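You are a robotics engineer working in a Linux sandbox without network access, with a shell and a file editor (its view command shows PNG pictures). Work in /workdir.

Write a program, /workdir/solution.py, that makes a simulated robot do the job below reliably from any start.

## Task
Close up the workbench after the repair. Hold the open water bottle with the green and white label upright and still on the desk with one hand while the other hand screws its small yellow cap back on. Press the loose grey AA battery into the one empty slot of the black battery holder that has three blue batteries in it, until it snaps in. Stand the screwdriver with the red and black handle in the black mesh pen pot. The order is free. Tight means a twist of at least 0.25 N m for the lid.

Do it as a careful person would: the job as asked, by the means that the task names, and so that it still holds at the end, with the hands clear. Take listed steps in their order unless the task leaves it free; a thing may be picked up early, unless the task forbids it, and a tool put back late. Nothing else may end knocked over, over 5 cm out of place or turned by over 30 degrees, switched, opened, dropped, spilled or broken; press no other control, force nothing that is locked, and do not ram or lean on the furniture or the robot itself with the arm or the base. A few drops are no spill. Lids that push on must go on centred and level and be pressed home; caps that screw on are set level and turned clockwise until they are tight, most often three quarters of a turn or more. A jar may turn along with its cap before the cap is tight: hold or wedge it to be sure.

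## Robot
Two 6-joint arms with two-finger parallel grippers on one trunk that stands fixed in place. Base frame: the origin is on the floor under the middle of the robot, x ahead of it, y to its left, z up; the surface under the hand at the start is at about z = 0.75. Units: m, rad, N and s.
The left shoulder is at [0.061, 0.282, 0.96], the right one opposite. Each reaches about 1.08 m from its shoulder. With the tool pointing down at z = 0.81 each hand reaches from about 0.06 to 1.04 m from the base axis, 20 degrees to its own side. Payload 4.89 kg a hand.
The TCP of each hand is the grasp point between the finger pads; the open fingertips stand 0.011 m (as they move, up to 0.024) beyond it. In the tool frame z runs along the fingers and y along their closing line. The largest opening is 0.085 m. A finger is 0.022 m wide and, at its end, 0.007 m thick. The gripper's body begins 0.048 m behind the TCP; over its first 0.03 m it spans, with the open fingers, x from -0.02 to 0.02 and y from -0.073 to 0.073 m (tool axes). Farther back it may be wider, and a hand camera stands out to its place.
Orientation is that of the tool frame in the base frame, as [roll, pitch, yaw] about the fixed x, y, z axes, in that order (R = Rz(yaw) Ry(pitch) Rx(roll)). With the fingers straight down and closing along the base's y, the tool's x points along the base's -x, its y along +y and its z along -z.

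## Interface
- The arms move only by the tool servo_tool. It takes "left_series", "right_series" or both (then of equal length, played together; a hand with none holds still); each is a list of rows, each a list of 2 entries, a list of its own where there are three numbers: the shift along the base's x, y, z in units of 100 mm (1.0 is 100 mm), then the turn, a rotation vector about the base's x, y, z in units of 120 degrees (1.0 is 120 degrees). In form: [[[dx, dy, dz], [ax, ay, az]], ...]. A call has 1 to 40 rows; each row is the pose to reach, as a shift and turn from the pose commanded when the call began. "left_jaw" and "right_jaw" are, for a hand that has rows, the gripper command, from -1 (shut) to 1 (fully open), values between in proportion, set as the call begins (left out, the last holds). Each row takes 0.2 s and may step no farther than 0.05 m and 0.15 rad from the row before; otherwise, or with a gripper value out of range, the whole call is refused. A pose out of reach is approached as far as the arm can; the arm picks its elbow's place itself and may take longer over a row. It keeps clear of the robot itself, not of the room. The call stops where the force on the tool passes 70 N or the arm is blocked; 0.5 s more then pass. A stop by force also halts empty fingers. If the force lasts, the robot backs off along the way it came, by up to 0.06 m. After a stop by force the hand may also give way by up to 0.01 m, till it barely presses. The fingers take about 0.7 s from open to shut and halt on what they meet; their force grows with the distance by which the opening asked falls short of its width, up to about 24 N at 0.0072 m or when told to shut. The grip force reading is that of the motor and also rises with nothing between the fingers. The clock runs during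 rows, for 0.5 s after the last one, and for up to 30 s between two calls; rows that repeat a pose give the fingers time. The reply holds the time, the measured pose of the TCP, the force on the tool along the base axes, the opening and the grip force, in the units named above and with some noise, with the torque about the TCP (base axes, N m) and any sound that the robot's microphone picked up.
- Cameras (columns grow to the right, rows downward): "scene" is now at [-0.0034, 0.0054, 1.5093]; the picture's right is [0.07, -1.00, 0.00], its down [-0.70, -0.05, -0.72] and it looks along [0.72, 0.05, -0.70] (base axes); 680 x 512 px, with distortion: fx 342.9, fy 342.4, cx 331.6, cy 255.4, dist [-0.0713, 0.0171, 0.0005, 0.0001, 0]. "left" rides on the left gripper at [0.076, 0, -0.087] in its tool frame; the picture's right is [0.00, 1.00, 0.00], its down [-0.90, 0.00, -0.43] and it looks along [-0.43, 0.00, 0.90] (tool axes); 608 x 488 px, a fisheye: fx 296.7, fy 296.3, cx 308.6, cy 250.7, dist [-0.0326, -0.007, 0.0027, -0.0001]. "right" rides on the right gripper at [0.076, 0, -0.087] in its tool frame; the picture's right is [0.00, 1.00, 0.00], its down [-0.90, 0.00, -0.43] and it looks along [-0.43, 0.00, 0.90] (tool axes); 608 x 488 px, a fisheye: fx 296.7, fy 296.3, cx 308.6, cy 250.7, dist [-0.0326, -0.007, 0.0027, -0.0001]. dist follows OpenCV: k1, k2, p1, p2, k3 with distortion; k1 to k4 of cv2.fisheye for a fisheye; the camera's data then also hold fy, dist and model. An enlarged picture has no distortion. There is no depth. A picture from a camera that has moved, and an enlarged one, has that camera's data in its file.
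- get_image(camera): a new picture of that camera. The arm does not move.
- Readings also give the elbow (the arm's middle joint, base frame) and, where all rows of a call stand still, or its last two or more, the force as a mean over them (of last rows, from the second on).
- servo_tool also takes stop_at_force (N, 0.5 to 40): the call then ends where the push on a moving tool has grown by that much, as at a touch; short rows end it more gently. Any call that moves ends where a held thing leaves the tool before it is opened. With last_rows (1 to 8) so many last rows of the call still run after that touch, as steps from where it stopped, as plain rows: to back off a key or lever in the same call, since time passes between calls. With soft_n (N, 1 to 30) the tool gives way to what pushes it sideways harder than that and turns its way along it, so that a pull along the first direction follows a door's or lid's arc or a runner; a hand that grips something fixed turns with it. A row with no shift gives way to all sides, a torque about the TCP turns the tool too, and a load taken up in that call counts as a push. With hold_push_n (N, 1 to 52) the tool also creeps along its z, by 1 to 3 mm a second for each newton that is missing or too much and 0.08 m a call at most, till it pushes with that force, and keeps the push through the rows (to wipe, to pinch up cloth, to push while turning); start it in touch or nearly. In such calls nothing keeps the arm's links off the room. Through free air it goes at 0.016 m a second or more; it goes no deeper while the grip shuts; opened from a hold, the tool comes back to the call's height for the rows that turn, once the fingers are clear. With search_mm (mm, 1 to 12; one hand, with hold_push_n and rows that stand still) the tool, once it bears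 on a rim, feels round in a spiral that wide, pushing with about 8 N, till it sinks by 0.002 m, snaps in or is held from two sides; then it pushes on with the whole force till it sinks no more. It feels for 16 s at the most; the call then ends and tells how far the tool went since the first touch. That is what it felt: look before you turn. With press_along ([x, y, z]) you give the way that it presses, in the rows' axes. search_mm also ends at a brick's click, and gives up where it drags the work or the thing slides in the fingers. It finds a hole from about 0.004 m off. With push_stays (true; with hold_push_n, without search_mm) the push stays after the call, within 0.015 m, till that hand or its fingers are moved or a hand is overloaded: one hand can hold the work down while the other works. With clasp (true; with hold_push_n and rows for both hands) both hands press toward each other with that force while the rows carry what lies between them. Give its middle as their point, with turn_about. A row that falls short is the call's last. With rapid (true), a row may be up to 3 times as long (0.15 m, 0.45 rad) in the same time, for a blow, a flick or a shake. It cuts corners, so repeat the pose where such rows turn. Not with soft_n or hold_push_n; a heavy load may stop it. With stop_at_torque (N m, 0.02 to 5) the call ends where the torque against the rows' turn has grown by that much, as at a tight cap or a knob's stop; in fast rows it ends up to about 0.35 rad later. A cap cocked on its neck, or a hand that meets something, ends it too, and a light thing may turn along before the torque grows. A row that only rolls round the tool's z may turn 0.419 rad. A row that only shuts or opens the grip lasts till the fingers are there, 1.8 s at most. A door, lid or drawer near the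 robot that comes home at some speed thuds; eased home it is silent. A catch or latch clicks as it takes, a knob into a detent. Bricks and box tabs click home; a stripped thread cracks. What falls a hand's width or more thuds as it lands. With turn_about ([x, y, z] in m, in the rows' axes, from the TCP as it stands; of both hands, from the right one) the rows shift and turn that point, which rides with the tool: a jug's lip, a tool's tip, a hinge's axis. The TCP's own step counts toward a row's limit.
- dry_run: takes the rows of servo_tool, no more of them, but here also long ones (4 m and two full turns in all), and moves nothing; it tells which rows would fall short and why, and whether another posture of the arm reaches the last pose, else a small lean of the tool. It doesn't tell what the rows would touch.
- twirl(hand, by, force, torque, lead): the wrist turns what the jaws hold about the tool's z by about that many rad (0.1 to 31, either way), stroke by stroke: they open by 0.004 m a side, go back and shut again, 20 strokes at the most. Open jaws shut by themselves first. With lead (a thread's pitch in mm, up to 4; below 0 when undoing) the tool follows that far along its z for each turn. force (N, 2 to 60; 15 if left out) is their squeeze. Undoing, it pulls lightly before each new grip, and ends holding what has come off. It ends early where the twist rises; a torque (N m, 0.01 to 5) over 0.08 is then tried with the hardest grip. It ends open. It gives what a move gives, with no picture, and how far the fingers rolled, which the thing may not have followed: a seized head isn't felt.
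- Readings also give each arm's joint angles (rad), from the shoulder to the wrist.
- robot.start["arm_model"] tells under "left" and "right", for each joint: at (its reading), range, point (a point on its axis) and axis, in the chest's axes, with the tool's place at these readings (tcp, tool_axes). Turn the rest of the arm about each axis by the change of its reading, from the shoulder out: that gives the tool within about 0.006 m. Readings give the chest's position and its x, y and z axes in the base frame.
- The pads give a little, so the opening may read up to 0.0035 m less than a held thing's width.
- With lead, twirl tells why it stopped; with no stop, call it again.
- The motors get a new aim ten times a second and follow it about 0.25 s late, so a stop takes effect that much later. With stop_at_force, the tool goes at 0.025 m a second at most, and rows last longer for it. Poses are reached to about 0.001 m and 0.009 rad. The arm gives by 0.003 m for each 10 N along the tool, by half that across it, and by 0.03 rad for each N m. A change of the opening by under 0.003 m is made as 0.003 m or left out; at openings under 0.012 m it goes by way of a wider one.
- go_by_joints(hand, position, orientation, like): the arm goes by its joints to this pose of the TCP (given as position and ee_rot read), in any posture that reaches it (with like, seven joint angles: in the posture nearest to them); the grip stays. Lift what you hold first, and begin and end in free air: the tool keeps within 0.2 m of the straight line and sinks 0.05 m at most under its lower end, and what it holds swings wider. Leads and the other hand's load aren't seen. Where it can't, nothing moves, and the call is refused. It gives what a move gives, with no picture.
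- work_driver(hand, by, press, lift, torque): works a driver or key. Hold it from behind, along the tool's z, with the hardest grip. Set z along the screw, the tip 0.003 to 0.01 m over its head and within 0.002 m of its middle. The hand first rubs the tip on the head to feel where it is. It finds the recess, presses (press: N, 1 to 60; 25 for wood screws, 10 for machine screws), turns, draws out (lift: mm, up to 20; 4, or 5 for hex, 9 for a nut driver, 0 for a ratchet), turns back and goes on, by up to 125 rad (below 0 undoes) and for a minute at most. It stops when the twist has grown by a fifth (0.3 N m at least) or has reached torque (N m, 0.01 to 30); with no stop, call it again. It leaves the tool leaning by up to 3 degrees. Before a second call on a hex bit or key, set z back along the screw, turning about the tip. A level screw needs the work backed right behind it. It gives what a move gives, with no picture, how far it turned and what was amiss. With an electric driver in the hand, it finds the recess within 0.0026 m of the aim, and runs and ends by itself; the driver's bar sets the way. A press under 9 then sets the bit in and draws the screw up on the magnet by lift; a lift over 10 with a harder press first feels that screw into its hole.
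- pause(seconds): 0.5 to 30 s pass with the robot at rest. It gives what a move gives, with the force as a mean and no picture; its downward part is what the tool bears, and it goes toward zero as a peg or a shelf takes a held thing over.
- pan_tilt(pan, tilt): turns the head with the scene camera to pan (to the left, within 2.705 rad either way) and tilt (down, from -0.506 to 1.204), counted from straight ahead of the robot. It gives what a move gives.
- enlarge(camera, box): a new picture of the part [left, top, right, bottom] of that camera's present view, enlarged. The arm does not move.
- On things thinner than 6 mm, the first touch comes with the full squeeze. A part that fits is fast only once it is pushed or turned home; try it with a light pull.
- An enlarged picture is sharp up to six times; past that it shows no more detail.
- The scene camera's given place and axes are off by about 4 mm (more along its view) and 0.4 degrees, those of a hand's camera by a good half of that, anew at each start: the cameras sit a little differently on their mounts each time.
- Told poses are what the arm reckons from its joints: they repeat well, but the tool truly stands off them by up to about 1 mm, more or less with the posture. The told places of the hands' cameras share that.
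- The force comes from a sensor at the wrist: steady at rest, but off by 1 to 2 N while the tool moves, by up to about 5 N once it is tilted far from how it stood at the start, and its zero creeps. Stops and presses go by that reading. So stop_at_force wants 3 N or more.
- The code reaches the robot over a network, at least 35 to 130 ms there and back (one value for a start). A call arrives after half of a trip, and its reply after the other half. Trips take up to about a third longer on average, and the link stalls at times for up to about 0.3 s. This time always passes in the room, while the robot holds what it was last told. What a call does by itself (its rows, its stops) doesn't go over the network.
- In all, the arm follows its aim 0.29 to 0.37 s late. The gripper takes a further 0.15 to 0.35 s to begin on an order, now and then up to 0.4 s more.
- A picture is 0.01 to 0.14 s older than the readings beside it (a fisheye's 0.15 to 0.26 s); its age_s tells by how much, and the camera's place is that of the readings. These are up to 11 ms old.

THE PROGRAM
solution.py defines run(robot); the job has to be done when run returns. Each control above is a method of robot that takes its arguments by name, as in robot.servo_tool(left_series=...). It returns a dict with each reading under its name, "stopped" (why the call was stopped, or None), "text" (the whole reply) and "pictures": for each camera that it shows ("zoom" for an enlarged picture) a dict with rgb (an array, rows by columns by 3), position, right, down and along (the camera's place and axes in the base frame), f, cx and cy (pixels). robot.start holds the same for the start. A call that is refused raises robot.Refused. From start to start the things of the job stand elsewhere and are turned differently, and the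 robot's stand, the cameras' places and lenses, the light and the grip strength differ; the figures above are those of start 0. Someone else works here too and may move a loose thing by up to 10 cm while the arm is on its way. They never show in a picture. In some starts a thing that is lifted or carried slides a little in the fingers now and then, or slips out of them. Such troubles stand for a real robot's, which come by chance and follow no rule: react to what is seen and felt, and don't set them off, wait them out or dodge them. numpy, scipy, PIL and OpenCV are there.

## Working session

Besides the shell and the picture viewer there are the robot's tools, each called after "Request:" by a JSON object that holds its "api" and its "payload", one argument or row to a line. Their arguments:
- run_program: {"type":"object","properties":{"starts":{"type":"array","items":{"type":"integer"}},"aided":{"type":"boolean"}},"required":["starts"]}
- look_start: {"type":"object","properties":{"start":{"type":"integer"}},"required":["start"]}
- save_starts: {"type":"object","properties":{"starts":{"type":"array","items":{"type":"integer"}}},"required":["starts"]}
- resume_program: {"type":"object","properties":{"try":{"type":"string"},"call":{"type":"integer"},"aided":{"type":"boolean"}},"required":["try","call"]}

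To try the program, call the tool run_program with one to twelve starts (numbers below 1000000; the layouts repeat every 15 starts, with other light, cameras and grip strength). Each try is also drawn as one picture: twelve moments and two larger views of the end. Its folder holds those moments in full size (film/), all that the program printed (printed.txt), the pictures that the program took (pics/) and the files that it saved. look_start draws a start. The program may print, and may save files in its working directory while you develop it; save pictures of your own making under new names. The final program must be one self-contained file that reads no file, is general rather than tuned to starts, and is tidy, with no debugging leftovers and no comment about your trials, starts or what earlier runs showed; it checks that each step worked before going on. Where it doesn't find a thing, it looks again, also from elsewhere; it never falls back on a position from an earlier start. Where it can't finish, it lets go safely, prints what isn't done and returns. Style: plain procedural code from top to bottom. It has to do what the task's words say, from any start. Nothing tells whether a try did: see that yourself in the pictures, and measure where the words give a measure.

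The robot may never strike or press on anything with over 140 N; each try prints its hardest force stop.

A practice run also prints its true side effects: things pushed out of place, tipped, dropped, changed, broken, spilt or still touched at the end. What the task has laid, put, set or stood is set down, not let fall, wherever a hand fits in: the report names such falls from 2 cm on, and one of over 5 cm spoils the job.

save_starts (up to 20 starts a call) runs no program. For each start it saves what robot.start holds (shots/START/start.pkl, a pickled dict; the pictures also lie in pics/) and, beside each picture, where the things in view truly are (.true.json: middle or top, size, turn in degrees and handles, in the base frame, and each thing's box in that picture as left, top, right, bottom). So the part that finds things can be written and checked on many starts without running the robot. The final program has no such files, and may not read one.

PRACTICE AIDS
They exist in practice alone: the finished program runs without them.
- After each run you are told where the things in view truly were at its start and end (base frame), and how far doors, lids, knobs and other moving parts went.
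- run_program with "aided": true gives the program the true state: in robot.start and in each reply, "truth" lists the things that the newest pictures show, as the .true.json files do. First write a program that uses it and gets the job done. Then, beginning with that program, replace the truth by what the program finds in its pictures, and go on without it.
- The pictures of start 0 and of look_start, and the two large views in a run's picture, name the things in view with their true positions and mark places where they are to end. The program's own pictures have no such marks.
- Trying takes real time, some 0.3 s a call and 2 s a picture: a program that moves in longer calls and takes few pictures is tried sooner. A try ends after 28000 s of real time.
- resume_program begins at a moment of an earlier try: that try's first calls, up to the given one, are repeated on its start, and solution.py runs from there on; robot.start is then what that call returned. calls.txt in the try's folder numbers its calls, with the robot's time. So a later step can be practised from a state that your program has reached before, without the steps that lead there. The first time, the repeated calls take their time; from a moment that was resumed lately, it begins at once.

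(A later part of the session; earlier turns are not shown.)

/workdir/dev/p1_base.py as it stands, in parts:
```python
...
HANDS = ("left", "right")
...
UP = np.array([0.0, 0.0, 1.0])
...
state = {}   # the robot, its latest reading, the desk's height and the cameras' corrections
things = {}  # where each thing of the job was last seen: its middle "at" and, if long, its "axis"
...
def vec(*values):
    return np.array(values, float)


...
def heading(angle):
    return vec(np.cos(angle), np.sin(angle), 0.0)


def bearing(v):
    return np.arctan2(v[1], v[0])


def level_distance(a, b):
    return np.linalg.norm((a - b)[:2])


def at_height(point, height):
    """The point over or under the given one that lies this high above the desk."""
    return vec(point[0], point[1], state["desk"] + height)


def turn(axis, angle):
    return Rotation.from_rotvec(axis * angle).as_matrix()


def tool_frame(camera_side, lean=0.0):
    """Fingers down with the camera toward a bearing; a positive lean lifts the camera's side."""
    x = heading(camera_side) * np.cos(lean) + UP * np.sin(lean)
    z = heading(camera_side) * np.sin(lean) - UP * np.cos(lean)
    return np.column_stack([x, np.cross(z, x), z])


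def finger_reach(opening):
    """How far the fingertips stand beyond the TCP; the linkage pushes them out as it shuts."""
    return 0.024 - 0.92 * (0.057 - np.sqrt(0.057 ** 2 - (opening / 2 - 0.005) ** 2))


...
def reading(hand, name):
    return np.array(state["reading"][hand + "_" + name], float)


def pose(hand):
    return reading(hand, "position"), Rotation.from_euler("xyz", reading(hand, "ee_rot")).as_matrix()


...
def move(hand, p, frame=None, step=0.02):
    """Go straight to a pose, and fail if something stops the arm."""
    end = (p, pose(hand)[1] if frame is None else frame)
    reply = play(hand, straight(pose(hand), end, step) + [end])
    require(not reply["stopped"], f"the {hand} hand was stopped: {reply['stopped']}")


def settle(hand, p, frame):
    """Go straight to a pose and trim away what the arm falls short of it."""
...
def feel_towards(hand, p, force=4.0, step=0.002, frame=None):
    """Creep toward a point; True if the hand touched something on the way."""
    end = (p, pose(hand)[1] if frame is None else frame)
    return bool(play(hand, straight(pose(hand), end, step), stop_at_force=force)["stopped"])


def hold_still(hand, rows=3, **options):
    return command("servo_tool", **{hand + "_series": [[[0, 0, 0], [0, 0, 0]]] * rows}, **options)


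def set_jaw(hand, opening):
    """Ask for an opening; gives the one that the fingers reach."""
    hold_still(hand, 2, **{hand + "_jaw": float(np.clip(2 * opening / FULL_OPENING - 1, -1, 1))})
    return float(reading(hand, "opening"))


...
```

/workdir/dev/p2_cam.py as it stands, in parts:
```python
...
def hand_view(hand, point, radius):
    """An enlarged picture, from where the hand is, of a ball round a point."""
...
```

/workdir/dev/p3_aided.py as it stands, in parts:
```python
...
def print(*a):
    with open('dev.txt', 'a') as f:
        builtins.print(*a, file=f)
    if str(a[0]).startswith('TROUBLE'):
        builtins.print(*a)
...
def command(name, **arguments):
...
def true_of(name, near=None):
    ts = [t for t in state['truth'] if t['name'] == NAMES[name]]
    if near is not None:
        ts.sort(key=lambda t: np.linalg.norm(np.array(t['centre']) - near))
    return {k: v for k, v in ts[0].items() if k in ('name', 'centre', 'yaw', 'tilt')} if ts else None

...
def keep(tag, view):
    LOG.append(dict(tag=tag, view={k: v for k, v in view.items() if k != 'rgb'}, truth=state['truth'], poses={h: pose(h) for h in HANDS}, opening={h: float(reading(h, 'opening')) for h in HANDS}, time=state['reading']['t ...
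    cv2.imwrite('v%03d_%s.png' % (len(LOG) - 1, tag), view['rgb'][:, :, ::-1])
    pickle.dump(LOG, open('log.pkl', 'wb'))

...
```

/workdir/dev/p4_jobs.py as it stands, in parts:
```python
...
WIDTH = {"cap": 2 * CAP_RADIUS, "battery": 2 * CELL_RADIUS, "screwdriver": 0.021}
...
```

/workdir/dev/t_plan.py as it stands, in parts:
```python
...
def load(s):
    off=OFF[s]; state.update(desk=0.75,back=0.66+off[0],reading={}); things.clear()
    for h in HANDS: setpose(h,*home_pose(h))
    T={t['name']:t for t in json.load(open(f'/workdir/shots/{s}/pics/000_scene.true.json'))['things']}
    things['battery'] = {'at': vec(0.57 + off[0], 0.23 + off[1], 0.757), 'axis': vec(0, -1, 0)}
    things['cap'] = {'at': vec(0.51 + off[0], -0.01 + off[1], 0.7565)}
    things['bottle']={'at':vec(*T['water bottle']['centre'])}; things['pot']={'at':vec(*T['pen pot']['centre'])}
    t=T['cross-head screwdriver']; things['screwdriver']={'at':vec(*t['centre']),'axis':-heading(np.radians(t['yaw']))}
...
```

```bash
cd /workdir && cut -c1-220 runs/007_start0/dev.txt | head -90
```

```text
offset [0. 0.]
hold plans {'left': np.float64(0.02736240936809601), 'right': np.float64(0.02800725320597728)}
plan cap right room 0.027 tool z [ 0.  0. -1.]
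t=96.6 HELD cap expected [-0.  -0.  19.1] true [-0.2 -0.5 19. ] tilt 0 yaw -90.0 expected axis elev 89.7 yaw -120.1 opening 0.0317
plan hold left room 0.030 tool z [ 0.81 -0.47 -0.36] x [-0.31  0.18 -0.93] [ 0.12  0.83  2.36  4.37  1.2  -0.15]
hold 0.0605 13.8
t=122.2 HELD cap expected [-0.  -0.  19.1] true [-0.7 -0.5 16.5] tilt 1 yaw -17.0 expected axis elev 89.7 yaw 178.3 opening 0.0312
t=126.6 HELD cap expected [-0.  -0.  19.1] true [-0.6  0.1 16.2] tilt 2 yaw -17.0 expected axis elev 89.8 yaw 51.4 opening 0.0312
   t=130.7 servo_tool ['stopped in row 17 (right hand): the force on the tool changed by as much as was asked; the commanded pose now ']
cap touch True [0.57188278 0.13228555 0.96030231]
cap pushed [0.57188278 0.13218555 0.96030231]
{'name': 'lid', 'centre': [0.572, 0.132, 0.963], 'yaw': -16.0, 'tilt': 0}
   t=171.0 twirl ['fingers rolled: 4.311', 'strokes: 4', 'stopped: the twist at the wrist rose to the torque asked for']
{'stopped': 'the twist at the wrist rose to the torque asked for', 'time_s': 171.0, 'head pan, tilt': [0.216, 0.747], 'fingers rolled': 4.311, 'strokes': 4} [0.5721 0.1326 0.9805]
final twist [0.04 0.06 0.11] [ 0.04 -0.03 -0.13] -0.008
final twist [-0.05  0.06  0.18] [ 0.01 -0.03 -0.19] -0.009
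final twist [-0.02  0.07  0.22] [ 0.   -0.03 -0.22] -0.013
final twist [-0.07  0.02  0.35] [-0.02 -0.06 -0.36] -0.018
{'name': 'lid', 'centre': [0.571, 0.133, 0.96], 'yaw': 80.0, 'tilt': 0} {'name': 'water bottle', 'centre': [0.571, 0.133, 0.857], 'yaw': -74.0, 'tilt': 0}
plan battery left room 0.021 tool z [ 0.  0. -1.]
t=223.8 HELD battery expected [-0.5  0.  18.8] true [-0.2  0.1 21.3] tilt 2 yaw -90.0 expected axis elev 0.0 yaw -90.0 opening 0.0144
t=235.1 HELD battery expected [-0.5  0.  18.8] true [-1.   0.3 20.9] tilt 4 yaw 122.0 expected axis elev 0.0 yaw 122.1 opening 0.0144
t=242.4 HELD battery expected [-0.5  0.  18.8] true [-0.6  0.2 21. ] tilt 4 yaw 122.0 expected axis elev 0.2 yaw 122.1 opening 0.0144
   t=245.9 servo_tool ['stopped in row 14 (left hand): the force on the tool changed by as much as was asked; the commanded pose now l']
battery touch [0.922088   0.37283927 0.77509868]
{'name': 'AA battery', 'centre': [0.922, 0.373, 0.768], 'yaw': 122.0, 'tilt': 5}
   t=257.0 servo_tool ['stopped in row 12 (left hand): the force on the tool changed by as much as was asked; the commanded pose now l']
press from 0.7744021439949915
   t=259.8 servo_tool ['heard: snap']
pressed 0.7694021439949915 [-4.   0.4 14.9]
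{'name': 'AA battery', 'centre': [0.922, 0.373, 0.762], 'yaw': 122.0, 'tilt': 6}
plan screwdriver right room 0.030 tool z [ 0.19 -0.61 -0.77]
t=289.6 HELD screwdriver expected [38.1  0.  56.6] true [38.4  0.1 56.4] tilt 0 yaw 107.0 expected axis elev -0.1 yaw -72.6 opening 0.0216
plan pot room 0.030 [ 0.59  0.2  -0.79] [ 0.4   0.44  2.1   3.21  1.62 -0.07]
t=299.4 HELD screwdriver expected [38.1  0.  56.6] true [37.9  0.3 56.8] tilt 78 yaw 45.0 expected axis elev -77.4 yaw -135.1 opening 0.0216
   t=307.3 servo_tool ['stopped in row 27 (right hand): the force on the tool changed by as much as was asked; the commanded pose now ']
pot touch True [ 0.00086388  0.00053879 -0.00016966]
t=307.3 HELD screwdriver expected [38.1  0.  56.6] true [39.8  0.3 55.3] tilt 77 yaw 43.0 expected axis elev -77.4 yaw -135.0 opening 0.0216
{'name': 'cross-head screwdriver', 'centre': [0.594, -0.074, 0.815], 'yaw': 39.0, 'tilt': 58} {'name': 'pen pot', 'centre': [0.589, -0.075, 0.799], 'yaw': -18.0, 'tilt': 0}
```

```bash
cd /workdir && for s in 1 8 9; do echo == $s; grep -E "MOVED|HELD|final twist|touch|press|heard|cap pushed|^hold " runs/007_start$s/dev.txt | cut -c1-200; done; for s in 6 7; do echo == $s; tail -n 12 runs/007_start$s/dev.txt | cut -c1-220; done
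```

```text
== 1
hold plans {'left': np.float64(0.027643457603682156), 'right': np.float64(0.026907014337543816)}
t=94.2 HELD cap expected [ 0.1  0.  23.5] true [-0.2  0.4 22.8] tilt 0 yaw -90.0 expected axis elev 90.0 yaw -90.0 opening 0.0317
hold 0.0608 22.1
t=118.8 HELD cap expected [ 0.1  0.  23.5] true [-0.   0.3 23.2] tilt 0 yaw -70.0 expected axis elev 89.9 yaw 76.1 opening 0.0317
t=120.6 HELD cap expected [ 0.1  0.  23.5] true [ 0.1  0.3 22.5] tilt 0 yaw -70.0 expected axis elev 89.9 yaw 76.1 opening 0.0317
cap touch True [ 0.48262342 -0.11509809  0.96229978]
cap pushed [ 0.48312342 -0.11489809  0.96239978]
final twist [-0.06  0.05  0.08] [-0.05 -0.01 -0.09] -0.006
final twist [-0.05  0.02  0.22] [-0.07 -0.02 -0.22] -0.011
final twist [-0.1   0.05  0.35] [-0.03  0.05 -0.35] -0.018
t=212.9 HELD battery expected [-0.2  0.  19.9] true [-0.2 -1.1 19.4] tilt 2 yaw -90.0 expected axis elev 0.0 yaw -89.8 opening 0.0144
t=223.5 HELD battery expected [-0.2  0.  19.9] true [ 1.1  1.2 20.3] tilt 2 yaw 122.0 expected axis elev 0.0 yaw 121.9 opening 0.0144
t=229.6 HELD battery expected [-0.2  0.  19.9] true [ 0.8  0.5 19.5] tilt 2 yaw 122.0 expected axis elev 0.0 yaw 121.9 opening 0.0144
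battery touch [0.82259363 0.27167023 0.77329905]
press from 0.7747021439949915
   t=247.8 servo_tool ['heard: snap']
pressed 0.7687021439949915 [-1.9  0.  16.6]
t=272.9 HELD screwdriver expected [48.2 -0.  32.8] true [48.3  0.1 32.1] tilt 0 yaw 85.0 expected axis elev 0.0 yaw -95.0 opening 0.0216
MOVED pot [ 0.493 -0.257  0.799] {'name': 'pen pot', 'centre': [0.417, -0.233, 0.799], 'yaw': 93.0, 'tilt': 0}
t=286.9 HELD screwdriver expected [48.2 -0.  32.8] true [48.3  0.  32.8] tilt 78 yaw -2.0 expected axis elev -77.6 yaw 177.7 opening 0.0216
pot touch True [-1.14627833e-04  9.90378165e-05  5.10651571e-04]
t=294.6 HELD screwdriver expected [48.2 -0.  32.8] true [48.4  0.3 31.8] tilt 78 yaw -2.0 expected axis elev -77.6 yaw 177.9 opening 0.0216
== 8
hold plans {'left': np.float64(0.019962302818565855), 'right': np.float64(0.02023561833293825)}
t=101.4 HELD cap expected [-0.6  0.  18.6] true [-0.7  0.3 18.2] tilt 0 yaw -90.0 expected axis elev 90.0 yaw 120.1 opening 0.0315
hold 0.0609 25.1
t=129.6 HELD cap expected [-0.6  0.  18.6] true [-1.   0.6 17.8] tilt 0 yaw -120.0 expected axis elev 89.9 yaw 38.6 opening 0.0315
t=131.7 HELD cap expected [-0.6  0.  18.6] true [-0.8  0.1 18.5] tilt 0 yaw -120.0 expected axis elev 89.9 yaw 38.6 opening 0.0315
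cap touch True [ 0.47619722 -0.056       0.96250024]
cap pushed [ 0.47619722 -0.056       0.96240024]
final twist [0.01 0.02 0.1 ] [-0.04 -0.03 -0.15] -0.006
final twist [ 0.   -0.03  0.21] [ 0.   -0.02 -0.23] -0.009
final twist [ 0.05 -0.06  0.3 ] [ 0.03 -0.04 -0.32] -0.016
final twist [ 0.07 -0.11  0.36] [ 0.    0.06 -0.4 ] -0.024
t=235.8 HELD battery expected [-0.6  0.  19.5] true [-0.5  0.2 19.8] tilt 2 yaw -90.0 expected axis elev -0.0 yaw -90.1 opening 0.0144
t=247.0 HELD battery expected [-0.6  0.  19.5] true [-0.   0.2 19.3] tilt 2 yaw 122.0 expected axis elev -0.0 yaw 122.1 opening 0.0144
t=250.1 HELD battery expected [-0.6  0.  19.5] true [-0.  -0.5 18.6] tilt 2 yaw 122.0 expected axis elev -0.0 yaw 122.1 opening 0.0144
battery touch [0.77243568 0.323123   0.77329891]
press from 0.7738021439949915
   t=267.4 servo_tool ['heard: snap']
pressed 0.7687021439949915 [-1.6  0.1 14.8]
t=298.2 HELD screwdriver expected [49.7  0.  17.3] true [49.7  0.6 16.7] tilt 0 yaw 120.0 expected axis elev -0.1 yaw -60.1 opening 0.0216
t=311.2 HELD screwdriver expected [49.7  0.  17.3] true [49.6 -0.6 16.6] tilt 84 yaw 45.0 expected axis elev -77.6 yaw -134.8 opening 0.0213
pot touch True [2.94636360e-04 4.17804484e-04 2.16016012e-05]
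t=319.2 HELD screwdriver expected [49.7  0.  17.3] true [49.2  0.2 15.5] tilt 84 yaw 47.0 expected axis elev -77.5 yaw -135.3 opening 0.0216
== 9
hold plans {'left': np.float64(-0.007944503608455097), 'right': np.float64(0.02642153021029759)}
t=111.9 HELD cap expected [ 0.1 -0.  18.9] true [ 0.1  0.2 18.5] tilt 0 yaw -90.0 expected axis elev 89.9 yaw -135.1 opening 0.0313
hold 0.0597 16.3
t=144.8 HELD cap expected [ 0.1 -0.  18.9] true [ 0.7 -0.  17.9] tilt 0 yaw -45.0 expected axis elev 89.8 yaw -7.7 opening 0.0313
t=148.1 HELD cap expected [ 0.1 -0.  18.9] true [ 0.2  0.4 18.9] tilt 0 yaw -45.0 expected axis elev 89.6 yaw -144.3 opening 0.0313
cap touch True [0.26805858 0.252      0.96250002]
cap pushed [0.26825858 0.2519     0.96240002]
final twist [-0.05  0.    0.13] [ 0.28  0.02 -0.17] -0.005
final twist [-0.02  0.01  0.23] [ 0.27  0.03 -0.23] -0.009
final twist [0.02 0.02 0.37] [ 0.26  0.05 -0.32] -0.016
t=245.2 HELD battery expected [-0.5 -0.  21.5] true [-0.4  0.4 21.8] tilt 1 yaw -90.0 expected axis elev -0.0 yaw -90.1 opening 0.0145
t=257.3 HELD battery expected [-0.5 -0.  21.5] true [ 0.1  0.  21.3] tilt 2 yaw 122.0 expected axis elev 0.3 yaw 121.8 opening 0.0145
t=261.5 HELD battery expected [-0.5 -0.  21.5] true [-0.2  0.  21.6] tilt 2 yaw 122.0 expected axis elev -0.2 yaw 121.8 opening 0.0145
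battery touch [0.72217261 0.3234231  0.77350031]
press from 0.7736021439949915
   t=281.2 servo_tool ['heard: snap']
pressed 0.7686021439949915 [-4.7  0.1 17.8]
t=308.1 HELD screwdriver expected [48.4 -0.  33. ] true [48.9 -0.6 33.3] tilt 0 yaw 48.0 expected axis elev 0.4 yaw -132.1 opening 0.0215
t=324.1 HELD screwdriver expected [48.4 -0.  33. ] true [47.9 -0.1 32.3] tilt 79 yaw 45.0 expected axis elev -77.4 yaw -134.5 opening 0.0215
pot touch True [ 0.00083438 -0.00036647  0.00035268]
t=332.6 HELD screwdriver expected [48.4 -0.  33. ] true [48.4 -0.3 32.2] tilt 78 yaw 44.0 expected axis elev -77.5 yaw -134.8 opening 0.0212
== 6
offset [-0.15 -0.05]
hold plans {'left': np.float64(0.02539086125915101), 'right': np.float64(0.025295356868034764)}
plan cap right room 0.030 tool z [ 0.  0. -1.]
   t=101.6 servo_tool ['stopped in row 5 (right hand): the held thing left the tool; the commanded pose is now the measured one']
TROUBLE the right hand was stopped: stopped in row 5 (right hand): the held thing left the tool; the commanded pose is now the measured one 101.6
[{'name': 'water bottle', 'centre': [0.353, 0.085, 0.856], 'yaw': 97.0, 'tilt': 0}, {'name': 'lid', 'centre': [0.37, -0.062, 0.756], 'yaw': -88.0, 'tilt': 0}, {'name': 'pen pot', 'centre': [0.375, -0.273, 0.799], 'yaw': 
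== 7
{'stopped': 'the twist at the wrist rose to the torque asked for', 'time_s': 186.6, 'head pan, tilt': [0.541, 0.967], 'fingers rolled': 4.311, 'strokes': 4} [0.2969 0.179  0.9801]
final twist [-0.02  0.03 -0.02] [0.04 0.02 0.01] 0.001
final twist [-0.08 -0.01  0.15] [-0.03 -0.01 -0.09] -0.008
final twist [0.04 0.07 0.19] [ 0.19  0.01 -0.16] -0.013
final twist [-0.06  0.01  0.33] [ 0.11 -0.03 -0.26] -0.022
{'name': 'lid', 'centre': [0.297, 0.18, 0.96], 'yaw': 24.0, 'tilt': 0} {'name': 'water bottle', 'centre': [0.297, 0.18, 0.857], 'yaw': 96.0, 'tilt': 0}
plan battery left room 0.008 tool z [ 0.    0.77 -0.64]
   t=254.9 servo_tool ['stopped in row 16 (left hand): the force on the tool changed by as much as was asked; the commanded pose now l']
plan battery left room 0.030 tool z [ 0.  0. -1.]
   t=275.8 servo_tool ['stopped in row 5 (left hand): the held thing left the tool; the commanded pose is now the measured one']
TROUBLE the left hand was stopped: stopped in row 5 (left hand): the held thing left the tool; the commanded pose is now the measured one 275.8
[{'name': 'water bottle', 'centre': [0.297, 0.181, 0.856], 'yaw': 96.0, 'tilt': 0}, {'name': 'lid', 'centre': [0.297, 0.181, 0.96], 'yaw': 24.0, 'tilt': 0}, {'name': 'pen pot', 'centre': [0.369, -0.453, 0.799], 'yaw': 14
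```

```bash
cd /workdir && cat dev/mont.py && ls runs/007_start0/ | tr '\n' ' ' && python dev/mont.py /tmp/m1.png 3 520 runs/007_start{0,7,9}/v00[012]_survey.png
```

```text
import sys
from PIL import Image, ImageDraw
def mont(files, out, cols=3, w=608):
    ims=[Image.open(f).convert('RGB') for f in files]
    ims=[im.resize((w,int(im.height*w/im.width)),Image.LANCZOS) for im in ims]
    h=max(im.height for im in ims)
    rows=(len(ims)+cols-1)//cols
    W=Image.new('RGB',(w*cols,h*rows))
    for i,im in enumerate(ims):
        W.paste(im,(w*(i%cols),h*(i//cols)))
        ImageDraw.Draw(W).text((w*(i%cols)+3,h*(i//cols)+3),'/'.join(files[i].replace('/pics','').split('/')[-2:]),fill=(0,255,0))
    W.save(out)
if __name__=='__main__':
    mont(sys.argv[4:], sys.argv[1], int(sys.argv[2]), int(sys.argv[3]))
calls.txt dev.txt film film.png log.pkl pics printed.txt solution.py v000_survey.png v001_survey.png v002_survey.png v003_cal_left.png v004_cal_left.png v005_cal_left.png v006_cal_left.png v007_cal_left.png v008_cal_right.png v009_cal_right.png v010_cal_right.png v011_cal_right.png v012_cal_right.png v013_wide_bottle.png v014_near_bottle.png v015_wide_cap.png v016_near_cap.png v017_held_cap.png v018_wide_bottle.png v019_near_bottle.png v020_near_bottle.png v021_held_cap.png v022_held_cap.png v023_seated.png v024_seated_head.png v025_capped.png v026_wide_holder.png v027_near_holder.png v028_wide_battery.png v029_near_battery.png v030_held_battery.png v031_near_holder.png v032_held_battery.png v033_held_battery.png v034_laid.png v035_pressed.png v036_wide_pot.png v037_near_pot.png v038_wide_screwdriver.png v039_near_screwdriver.png v040_held_screwdriver.png v041_wide_pot.png v042_near_pot.png v043_held_screwdriver.png v044_held_head.png v045_held_screwdriver.png v046_stood.png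 v047_stood_head.png 
```

View /tmp/m1.png

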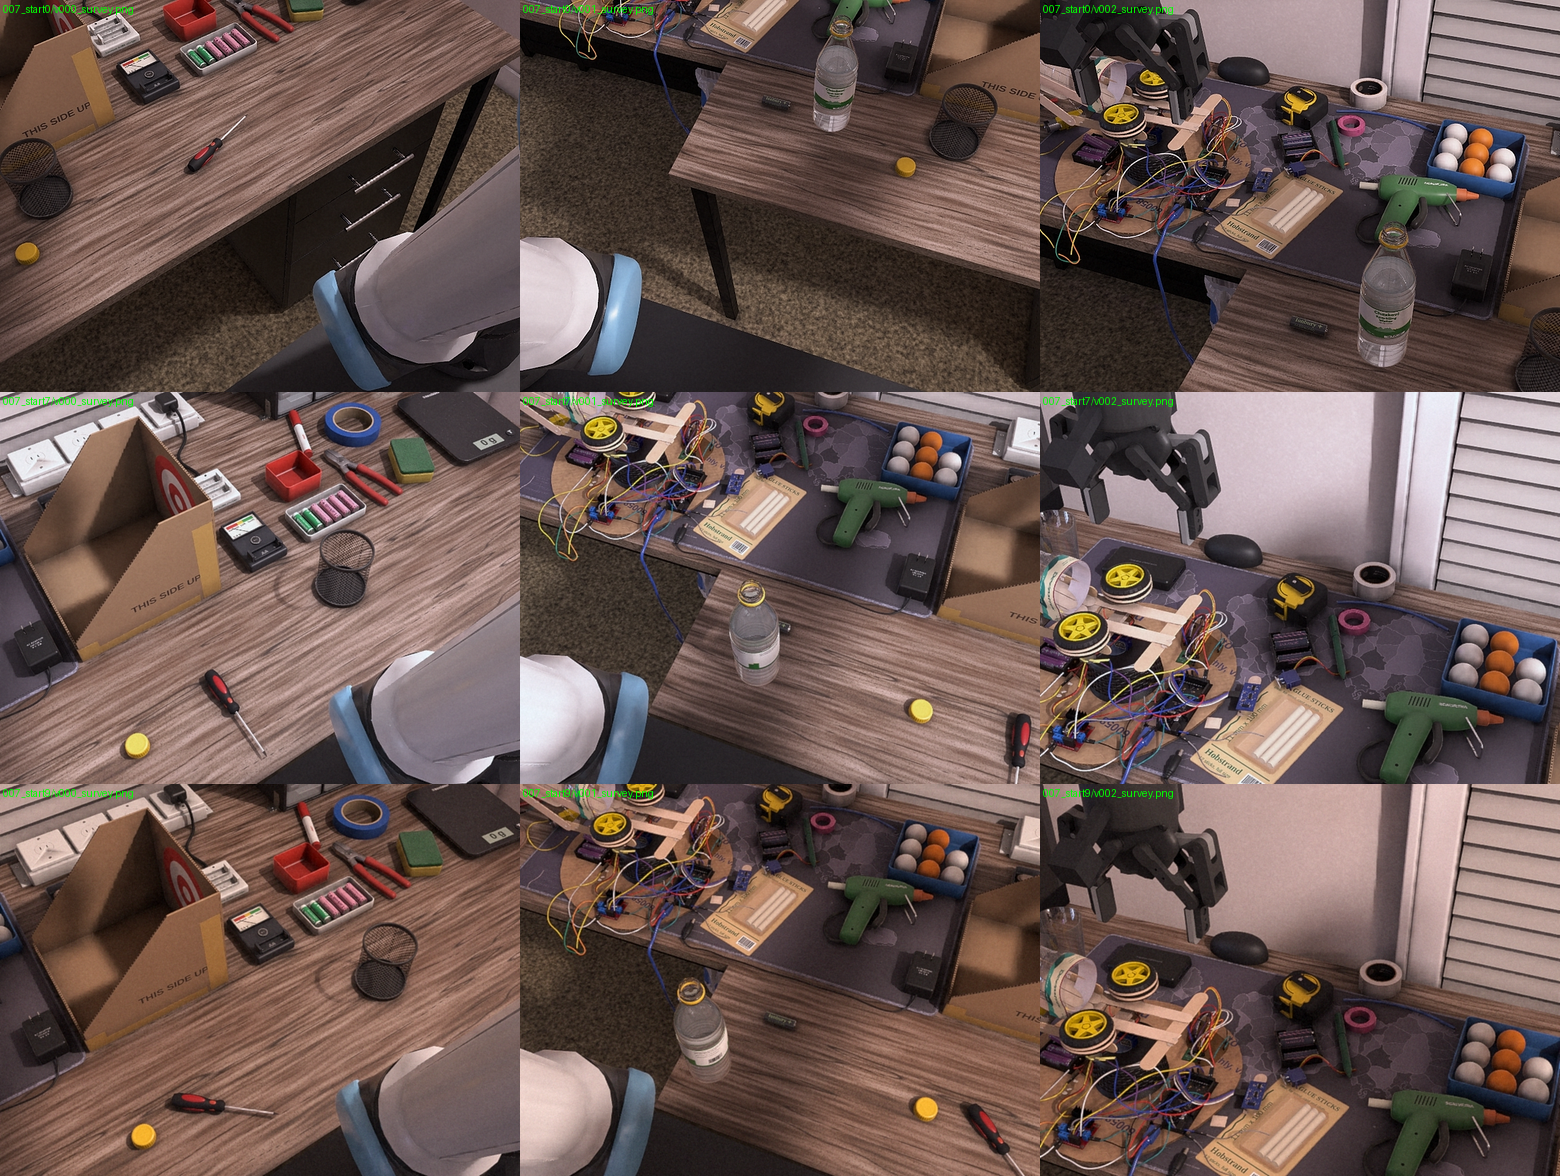

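```bash
cd /workdir && python dev/mont.py /tmp/m1.png 5 320 runs/007_start0/v01[3-9]*.png runs/007_start0/v02*.png runs/007_start0/v03[0-2]*.png
```

```text
(no output)
```

View /tmp/m1.png

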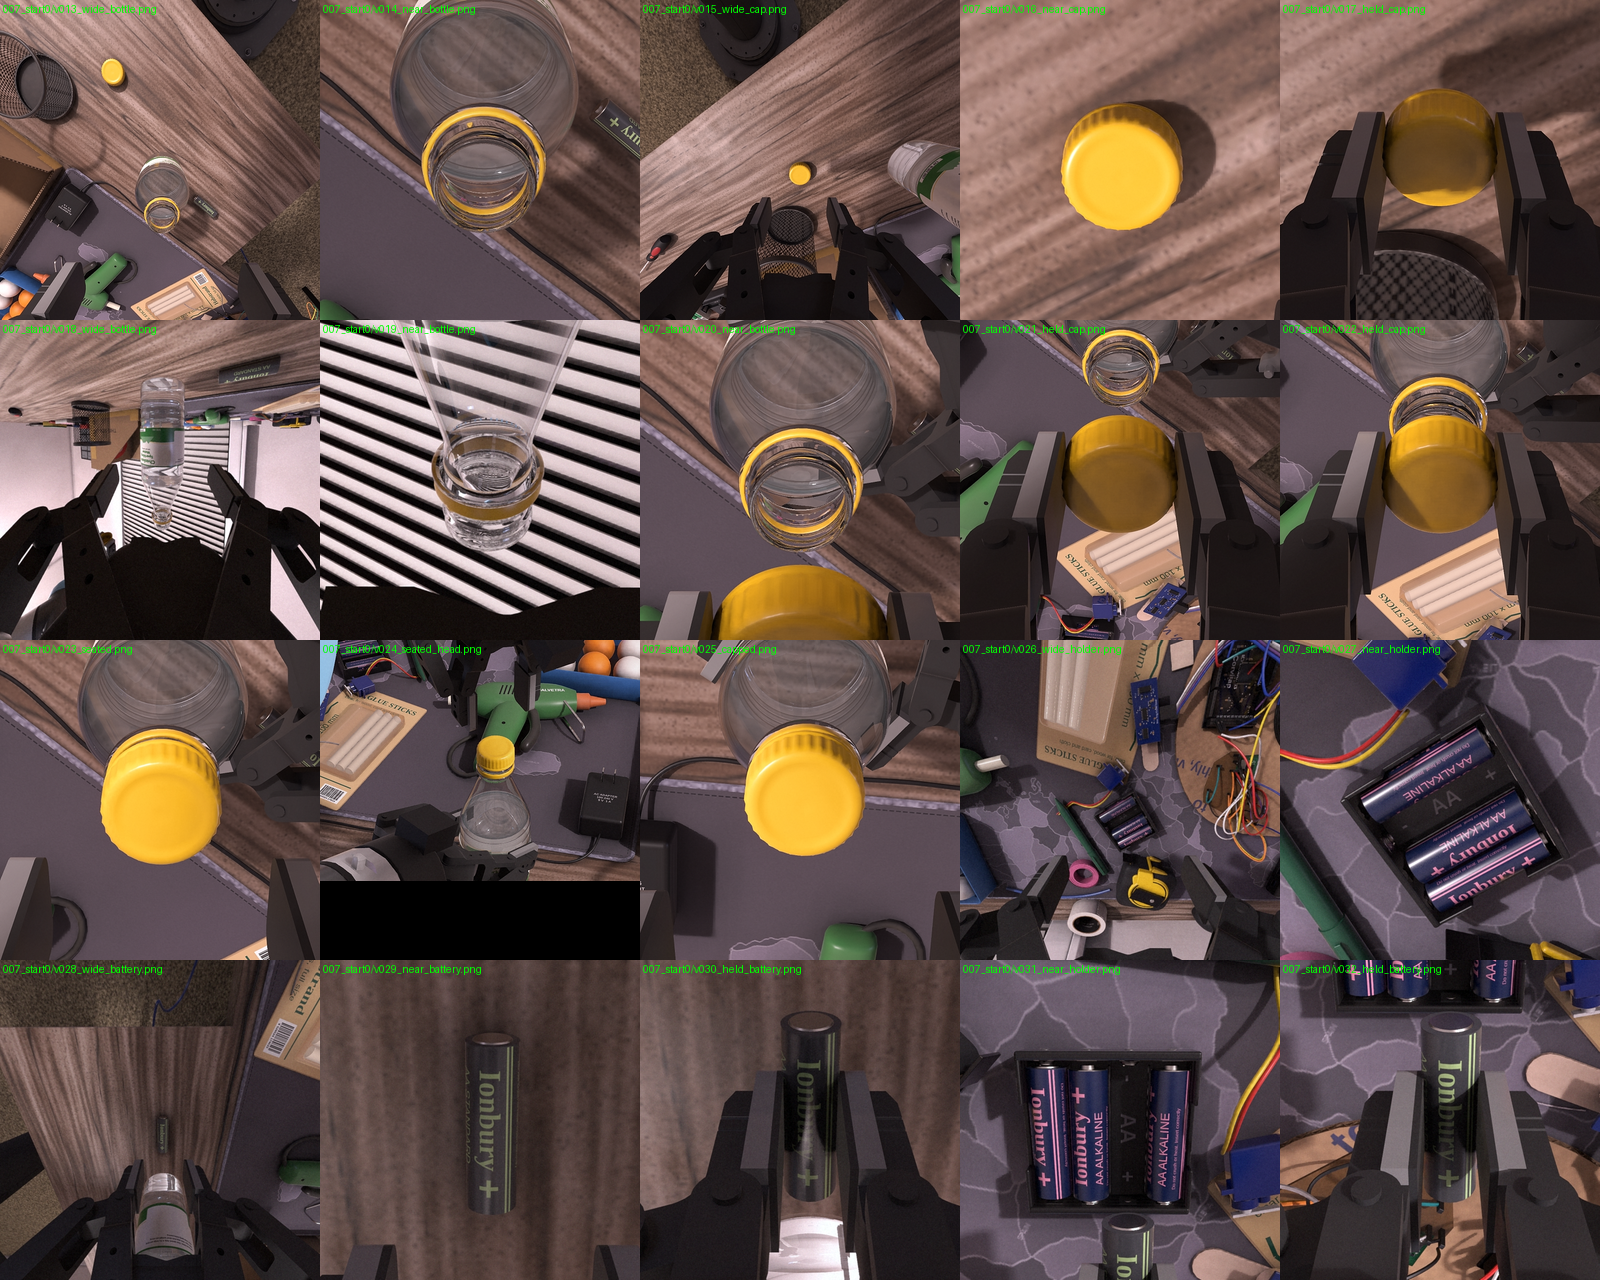

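```bash
cd /workdir && python dev/mont.py /tmp/m1.png 5 320 runs/007_start0/v03[3-9]*.png runs/007_start0/v04*.png runs/007_start0/v00[3-7]*.png
```

```text
(no output)
```

View /tmp/m1.png

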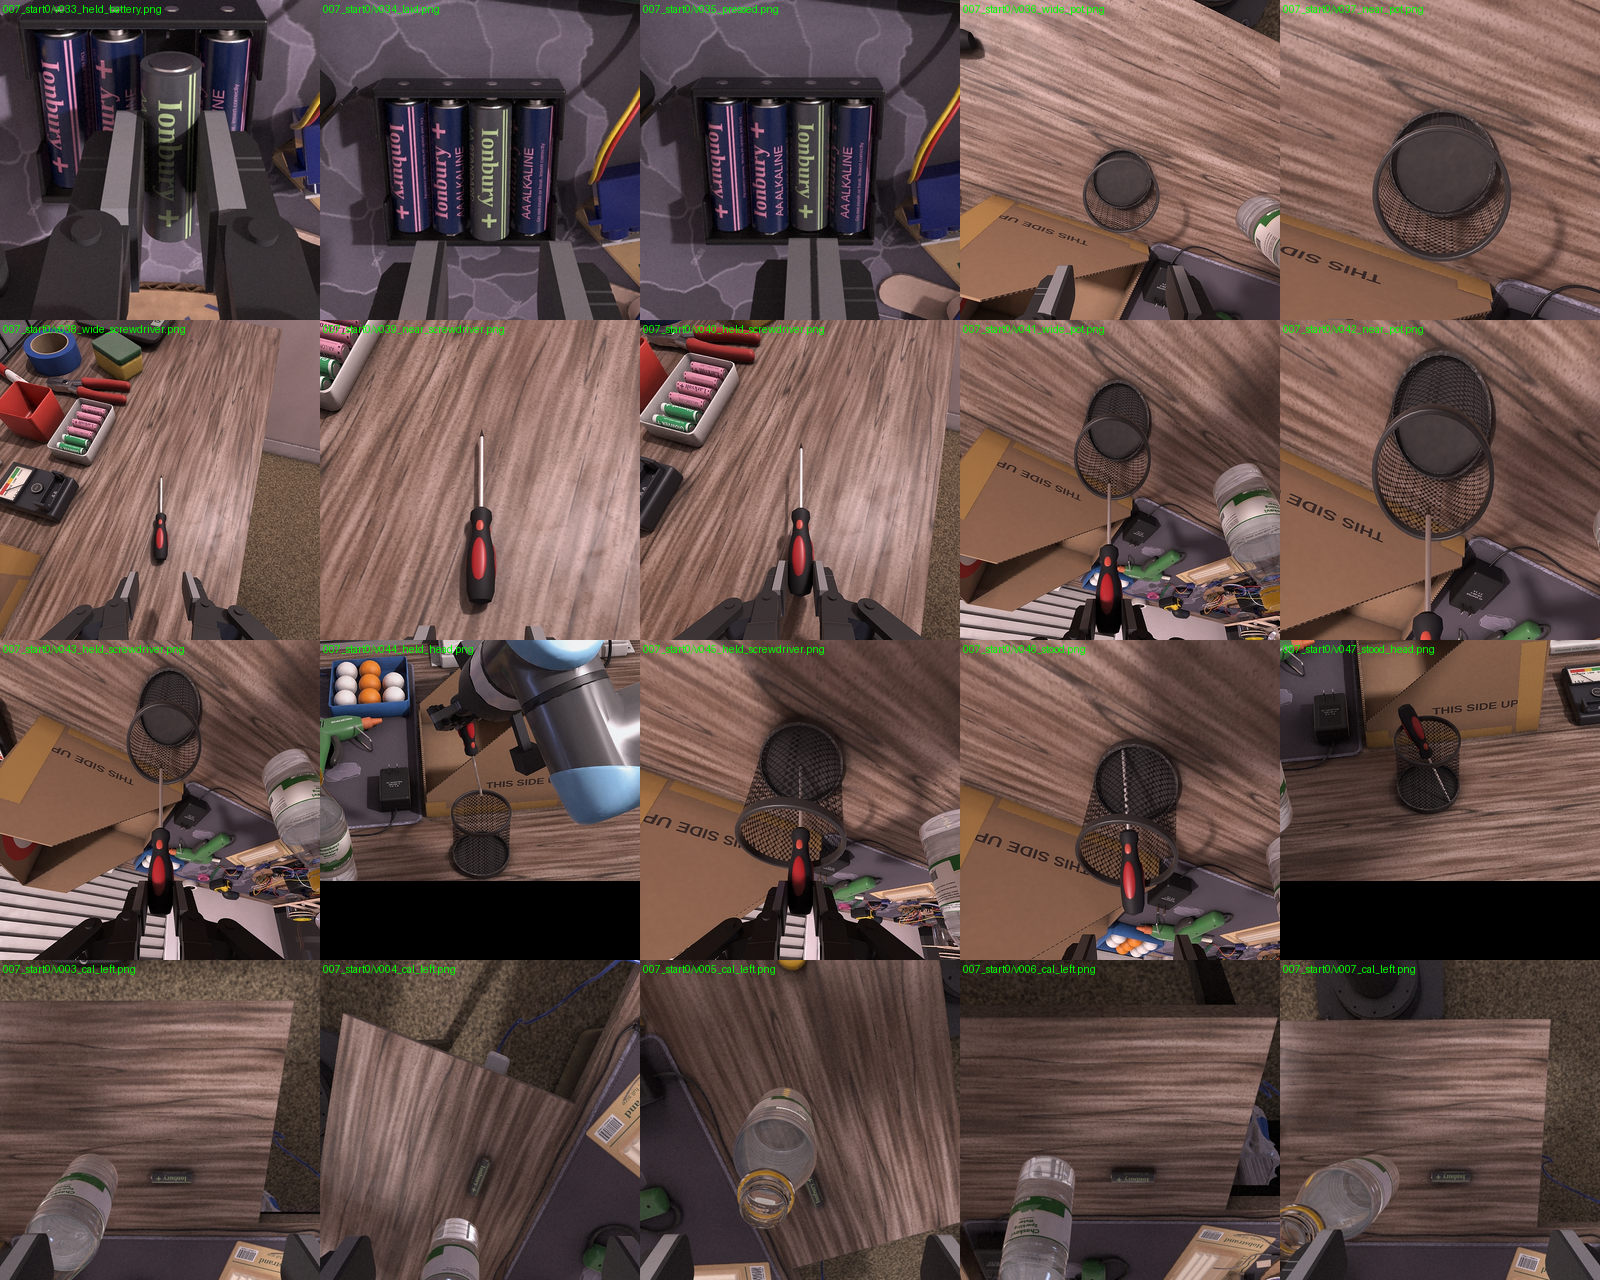

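```bash
cd /workdir && awk '{print}' runs/007_start8/calls.txt | cut -c1-100 | awk 'NR<3 || (NR>66 && NR<82) || (NR>124 && NR<146)'; ls runs
```

```text
1 3.1 s servo_tool
2 5.1 s servo_tool
67 138.9 s servo_tool
68 140.8 s servo_tool
69 140.9 s enlarge
70 142.3 s pan_tilt
71 142.4 s enlarge
72 143.9 s servo_tool
73 145.1 s servo_tool
74 146.4 s servo_tool
75 147.6 s servo_tool
76 177.1 s twirl
77 179.3 s servo_tool
78 180.6 s servo_tool
79 181.9 s servo_tool
80 183.3 s servo_tool
81 184.6 s servo_tool
125 264.7 s servo_tool
126 267.4 s servo_tool
127 269.2 s servo_tool
128 269.2 s enlarge
129 275.6 s servo_tool
130 279.3 s servo_tool
131 279.4 s enlarge
132 279.4 s enlarge
133 281.0 s servo_tool
134 287.4 s servo_tool
135 289.5 s servo_tool
136 289.6 s enlarge
137 289.7 s enlarge
138 291.7 s servo_tool
139 292.8 s servo_tool
140 294.8 s servo_tool
141 296.5 s servo_tool
142 298.2 s servo_tool
143 298.3 s enlarge
144 304.8 s servo_tool
145 311.2 s servo_tool
002_start0
003_start0
004_start0
005_start0
006_start0
007_start0
007_start1
007_start6
007_start7
007_start8
007_start9
```

```bash
cd /workdir && sed -n '56,66p;110,124p' runs/007_start8/calls.txt | tr '\n' ';'; python - <<'E'
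import pickle, numpy as np
L=pickle.load(open('/workdir/runs/007_start8/log.pkl','rb'))
for e in L:
    if e['tag'] in('held_cap','held_battery','near_holder','near_bottle'):
        print(e['n'],e['tag'],e['time'],{h:np.round(e['poses'][h][0],4).tolist() for h in e['poses']})
E
```

```text
56 121.6 s servo_tool;57 122.7 s servo_tool;58 124.3 s servo_tool;59 126.7 s servo_tool;60 129.6 s servo_tool;61 129.7 s enlarge;62 129.8 s enlarge;63 131.7 s servo_tool;64 131.8 s enlarge;65 135.6 s servo_tool;66 136.9 s servo_tool;110 243.6 s servo_tool;111 247.0 s servo_tool;112 247.0 s get_image;113 247.1 s enlarge;114 247.2 s enlarge;115 249.0 s servo_tool;116 250.1 s servo_tool;117 250.2 s enlarge;118 253.9 s servo_tool;119 255.1 s servo_tool;120 256.6 s servo_tool;121 258.1 s servo_tool;122 258.2 s enlarge;123 260.0 s servo_tool;124 261.7 s servo_tool;14 near_bottle 81.6 {'left': [0.4595, 0.3597, 1.1502], 'right': [0.476, -0.0555, 1.0494]}
17 held_cap 101.4 {'left': [0.4596, 0.3596, 1.1502], 'right': [0.3595, -0.0606, 0.8002]}
19 near_bottle 117.5 {'left': [0.3978, -0.0558, 0.86], 'right': [0.4762, -0.2059, 1.0796]}
20 near_bottle 129.6 {'left': [0.4723, -0.0559, 0.8602], 'right': [0.475, -0.0556, 1.0418]}
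21 held_cap 129.6 {'left': [0.4723, -0.0559, 0.8602], 'right': [0.475, -0.0556, 1.0418]}
22 held_cap 131.7 {'left': [0.4723, -0.0559, 0.8602], 'right': [0.4752, -0.0561, 0.9935]}
27 near_holder 214.8 {'left': [0.7716, 0.3225, 0.8697], 'right': [0.4599, -0.3605, 1.15]}
30 held_battery 235.8 {'left': [0.4198, 0.1804, 0.8018], 'right': [0.46, -0.3604, 1.15]}
31 near_holder 247.0 {'left': [0.7531, 0.3522, 0.8393], 'right': [0.4599, -0.3604, 1.15]}
32 held_battery 247.0 {'left': [0.7531, 0.3522, 0.8393], 'right': [0.4599, -0.3604, 1.15]}
33 held_battery 250.1 {'left': [0.7725, 0.3228, 0.8046], 'right': [0.4599, -0.3604, 1.15]}
```

```bash
cd /workdir && cat > dev/x_head.py <<'E'

def begin(robot, off):
    state.update(robot=robot, reading=robot.start, desk=0.75, back=0.66 + off[0],
                 mount={camera: np.zeros(6) for camera in HANDS + ("scene",)})
    pics = {}
    for cam in ('scene', 'left', 'right'):
        pics.update(command('get_image', camera=cam)['pictures'])
    robot.start['pictures'] = pics
    things['holder'] = {'at': vec(0.9217 + off[0], 0.3727 + off[1], 0.76), 'axis': heading(np.radians(122))}
E
cat > /tmp/x.py <<'E'

def run(robot):
    begin(robot, (-0.15, -0.05))
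    hand = 'left'
    p0, frame = pose(hand)
    u = things['holder']['axis']; v = np.cross(UP, u)
    for a, b in [(0,0),(1,0),(2,0),(3,0),(4,0),(6,0),(-1,0),(-2,0),(-3,0),(-4,0),(-6,0),(0,1),(0,2),(0,3),(0,-1),(0,-2),(0,-3),(0,0)]:
        p = p0 + (a * u + b * v) / 1000
        settle(hand, p, frame)
        f0 = reading(hand, 'force')
        t = feel_towards(hand, p - 0.024 * UP, step=0.001)
        q = pose(hand)[0]
        command('get_image', camera=hand)
        tb = true_of('battery', q); d = np.array(tb['centre']) - things['holder']['at']
        builtins.print(a, b, t, 'tcp z %.4f' % q[2], 'moved', np.round([(q - p) @ u * 1000, (q - p) @ v * 1000], 1), 'F', np.round([(reading(hand, 'force') - f0) @ w for w in (u, v, UP)], 1), 'true', np.round([d @ u * 1000, d @ v * 1000, tb['centre'][2] * 1000], 1), tb['tilt'])
        move(hand, vec(q[0], q[1], p0[2]))
E
cat dev/p1_base.py dev/p2_cam.py dev/p3_aided.py dev/p4_jobs.py dev/x_head.py /tmp/x.py > solution.py
```

```text
(no output)
```

Request:
{"api": "resume_program", "payload": {
  "try": "007_start8",
  "call": 117,
  "aided": true
}}

```text
start 8: the program ran to its end; ended at 377 s after 93 calls; force stops 0; side effects: stray cell is still touched; picture: runs/008_start8/film.png
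truly, at the start (base frame, m): water bottle middle [0.476, -0.056, 0.856], turned 179.0 degrees; spare holder's second slot middle [0.772, 0.323, 0.76], turned 122.0 degrees; cross-head screwdriver middle [0.277, -0.225, 0.759], turned 120.0 degrees; pen pot middle [0.285, -0.492, 0.799], turned -74.0 degrees; test button middle [0.566, -0.385, 0.771], slid to -0.0 (shut 0.0, open 0.002); target box middle [0.633, -0.17, 0.851], turned -90.0 degrees; glue gun middle [0.675, 0.095, 0.771], turned -78.0 degrees; battery tester middle [0.575, -0.385, 0.767], turned -90.0 degrees; hot glue stick middle [0.618, 0.262, 0.763], turned -16.0 degrees; adapter cord middle [0.505, 0.184, 0.752]; hot glue stick middle [0.621, 0.273, 0.763], turned -16.0 degrees; hot glue stick middle [0.624, 0.285, 0.763], turned -16.0 degrees; 9 volt adapter middle [0.572, -0.005, 0.776], turned -90.0 degrees; opened glue stick pack middle [0.625, 0.299, 0.76], turned -106.0 degrees; rechargeable AA battery middle [0.56, -0.48, 0.761], turned 0.0 degrees; AA battery middle [0.42, 0.18, 0.757], turned -90.0 degrees
truly, at the end (base frame, m): water bottle middle [0.476, -0.056, 0.856], turned 177.0 degrees; spare holder's second slot middle [0.772, 0.323, 0.76], turned 122.0 degrees; cross-head screwdriver middle [0.277, -0.225, 0.759], turned 120.0 degrees; pen pot middle [0.285, -0.492, 0.799], turned -74.0 degrees; AA battery middle [0.773, 0.323, 0.786], turned 122.0 degrees; AA battery middle [0.785, 0.331, 0.762], turned -58.0 degrees; AA battery middle [0.759, 0.315, 0.762], turned -58.0 degrees; spare battery holder middle [0.778, 0.327, 0.761], turned -58.0 degrees; AA battery middle [0.797, 0.338, 0.762], turned 122.0 degrees; servo lead middle [0.751, 0.273, 0.768]; servo lead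 middle [0.75, 0.271, 0.768]; wired servo with a white horn middle [0.717, 0.31, 0.76], turned 43.0 degrees; desk mat middle [0.726, 0.356, 0.751], turned -90.0 degrees; green pen middle [0.81, 0.267, 0.759], turned 26.0 degrees; tape measure hook middle [0.849, 0.326, 0.773], slid to -0.0 (shut 0.0, open 0.058); tape measure lock middle [0.842, 0.384, 0.773], slid to 0.0 (shut 0.0, open 0.008)
truly, parts that move: test button slides from 0 (shut) to 2 (open) mm: -0 at the start, -0 to -0 on the way, -0 at the end; near flywheel turns from 0 (shut) to 360 (open) degrees: -0 at the start, -0 to -0 on the way, -0 at the end; launcher turret turns from 0 (shut) to 30 (open) degrees: 0 at the start, 0 to 0 on the way, 0 at the end; far flywheel turns from 0 (shut) to 360 (open) degrees: -0 at the start, -0 to -0 on the way, -0 at the end; tape measure hook slides from 0 (shut) to 58 (open) mm: -0 at the start, -0 to -0 on the way, -0 at the end; tape measure lock slides from 0 (shut) to 8 (open) mm: 0 at the start, 0 to 0 on the way, 0 at the end
0 0 True tcp z 0.7931 moved [ 0.2 -0.1] F [0.4 1.3 0.2] true [-4.00e-01 -1.30e+00  7.74e+02] 2
1 0 True tcp z 0.7929 moved [-0.4  0.2] F [0.  0.2 1.4] true [ 1.00e-01 -4.00e-01  7.74e+02] 2
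2 0 True tcp z 0.7924 moved [-0.2  0.6] F [-0.   0.9  0.2] true [ 1.50e+00 -1.00e-01  7.73e+02] 2
3 0 True tcp z 0.7962 moved [ 0.2 -0.6] F [ 0.2 -0.   1.3] true [  2.6  -2.  777. ] 2
4 0 True tcp z 0.7962 moved [-0.5  0.2] F [ 0.1 -0.4  1.7] true [  3.2  -1.2 777. ] 2
6 0 True tcp z 0.7962 moved [-0.2  0. ] F [-0.4 -0.2  1.1] true [  5.4  -1.4 777. ] 2
-1 0 True tcp z 0.7927 moved [0.3 0.2] F [-0.2  0.6  0.3] true [-1.30e+00 -7.00e-01  7.74e+02] 2
-2 0 True tcp z 0.7930 moved [ 0.1 -0.6] F [-0.2 -0.3  1.7] true [ -2.7  -1.  774. ] 2
-3 0 True tcp z 0.7963 moved [-0.8  0.1] F [0.8 0.4 2. ] true [ -4.9  -0.8 777. ] 2
-4 0 True tcp z 0.7961 moved [-0.2 -0.3] F [-0.3 -0.9  0.6] true [ -4.9  -0.8 777. ] 2
-6 0 True tcp z 0.7963 moved [-0.1 -0.4] F [-0.2  0.   1.4] true [ -6.8  -2.  777. ] 2
0 1 True tcp z 0.7928 moved [ 0.2 -0.3] F [ 0.7 -1.5  1.1] true [-8.00e-01  1.00e-01  7.73e+02] 2
0 2 True tcp z 0.7930 moved [0.1 0.6] F [-0.   0.1  0.7] true [-5.00e-01  2.30e+00  7.74e+02] 2
0 3 True tcp z 0.7928 moved [-0.1 -0.5] F [ 0.6 -0.   1.4] true [ -1.1   1.5 774. ] 2
0 -1 True tcp z 0.7932 moved [ 0.6 -0.2] F [ 0.5 -0.7  1.5] true [-4.00e-01 -1.30e+00  7.74e+02] 2
0 -2 True tcp z 0.7931 moved [-0.2 -0.1] F [-0.1 -0.9  1.1] true [ -1.5  -3.  774. ] 2
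0 -3 True tcp z 0.7932 moved [-0.3 -0.3] F [ 0.1 -0.3  0.9] true [ -1.2  -4.3 774. ] 2
0 0 True tcp z 0.7929 moved [ 0.  -0.5] F [-0.5  0.8  1.6] true [-4.00e-01 -1.30e+00  7.74e+02] 2
```

```bash
cd /workdir && cat > /tmp/x.py <<'E'

def run(robot):
    begin(robot, (-0.15, -0.05))
    hand = 'left'
    p0, frame = pose(hand)
    slot = things['holder']
    u = slot['axis']; v = np.cross(UP, u)
    def tell(tag):
        command('get_image', camera=hand)
        ts = [t for t in state['truth'] if t['name'] == 'AA battery']
        ts.sort(key=lambda t: -t['centre'][2] + level_distance(np.array(t['centre']), slot['at']))
        tb = ts[0]; d = np.array(tb['centre']) - slot['at']
        builtins.print(tag, np.round([d @ u * 1000, d @ v * 1000, tb['centre'][2] * 1000], 1).tolist(), tb['tilt'], tb['yaw'])
    a, b, yaw = OFFSET
    p = p0 + (a * u + b * v) / 1000
    frame = turn(UP, np.radians(yaw)) @ frame
    settle(hand, p, frame)
    feel_towards(hand, p - 0.024 * UP, step=0.001)
    q = pose(hand)[0]
    tell('touch %.4f' % q[2])
    move(hand, q + 0.001 * UP)
    set_jaw(hand, WIDTH["battery"] + 0.008)
    move(hand, q + 0.06 * UP)
    keep('laid', hand_view(hand, slot["at"], 0.06)); tell('laid')
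    set_jaw(hand, 0.0)
    upright = tool_frame(bearing(frame[:, 0]))
    settle(hand, at_height(slot["at"], 0.040 + finger_reach(0.0)), upright)
    feel_towards(hand, at_height(slot["at"], 0.015 + finger_reach(0.0)), step=0.001)
    builtins.print('press from', pose(hand)[0][2] - finger_reach(0.0))
    reply = hold_still(hand, 10, hold_push_n=16)
    builtins.print('pressed', pose(hand)[0][2] - finger_reach(0.0), 'snap' in reply['text'])
    move(hand, at_height(slot["at"], 0.11))
    keep('pressed', hand_view(hand, slot["at"], 0.06)); tell('pressed')
E
(cat dev/p1_base.py dev/p2_cam.py dev/p3_aided.py dev/p4_jobs.py dev/x_head.py /tmp/x.py; echo "OFFSET=(2.3,3,3)") > solution.py
```

```text
(no output)
```

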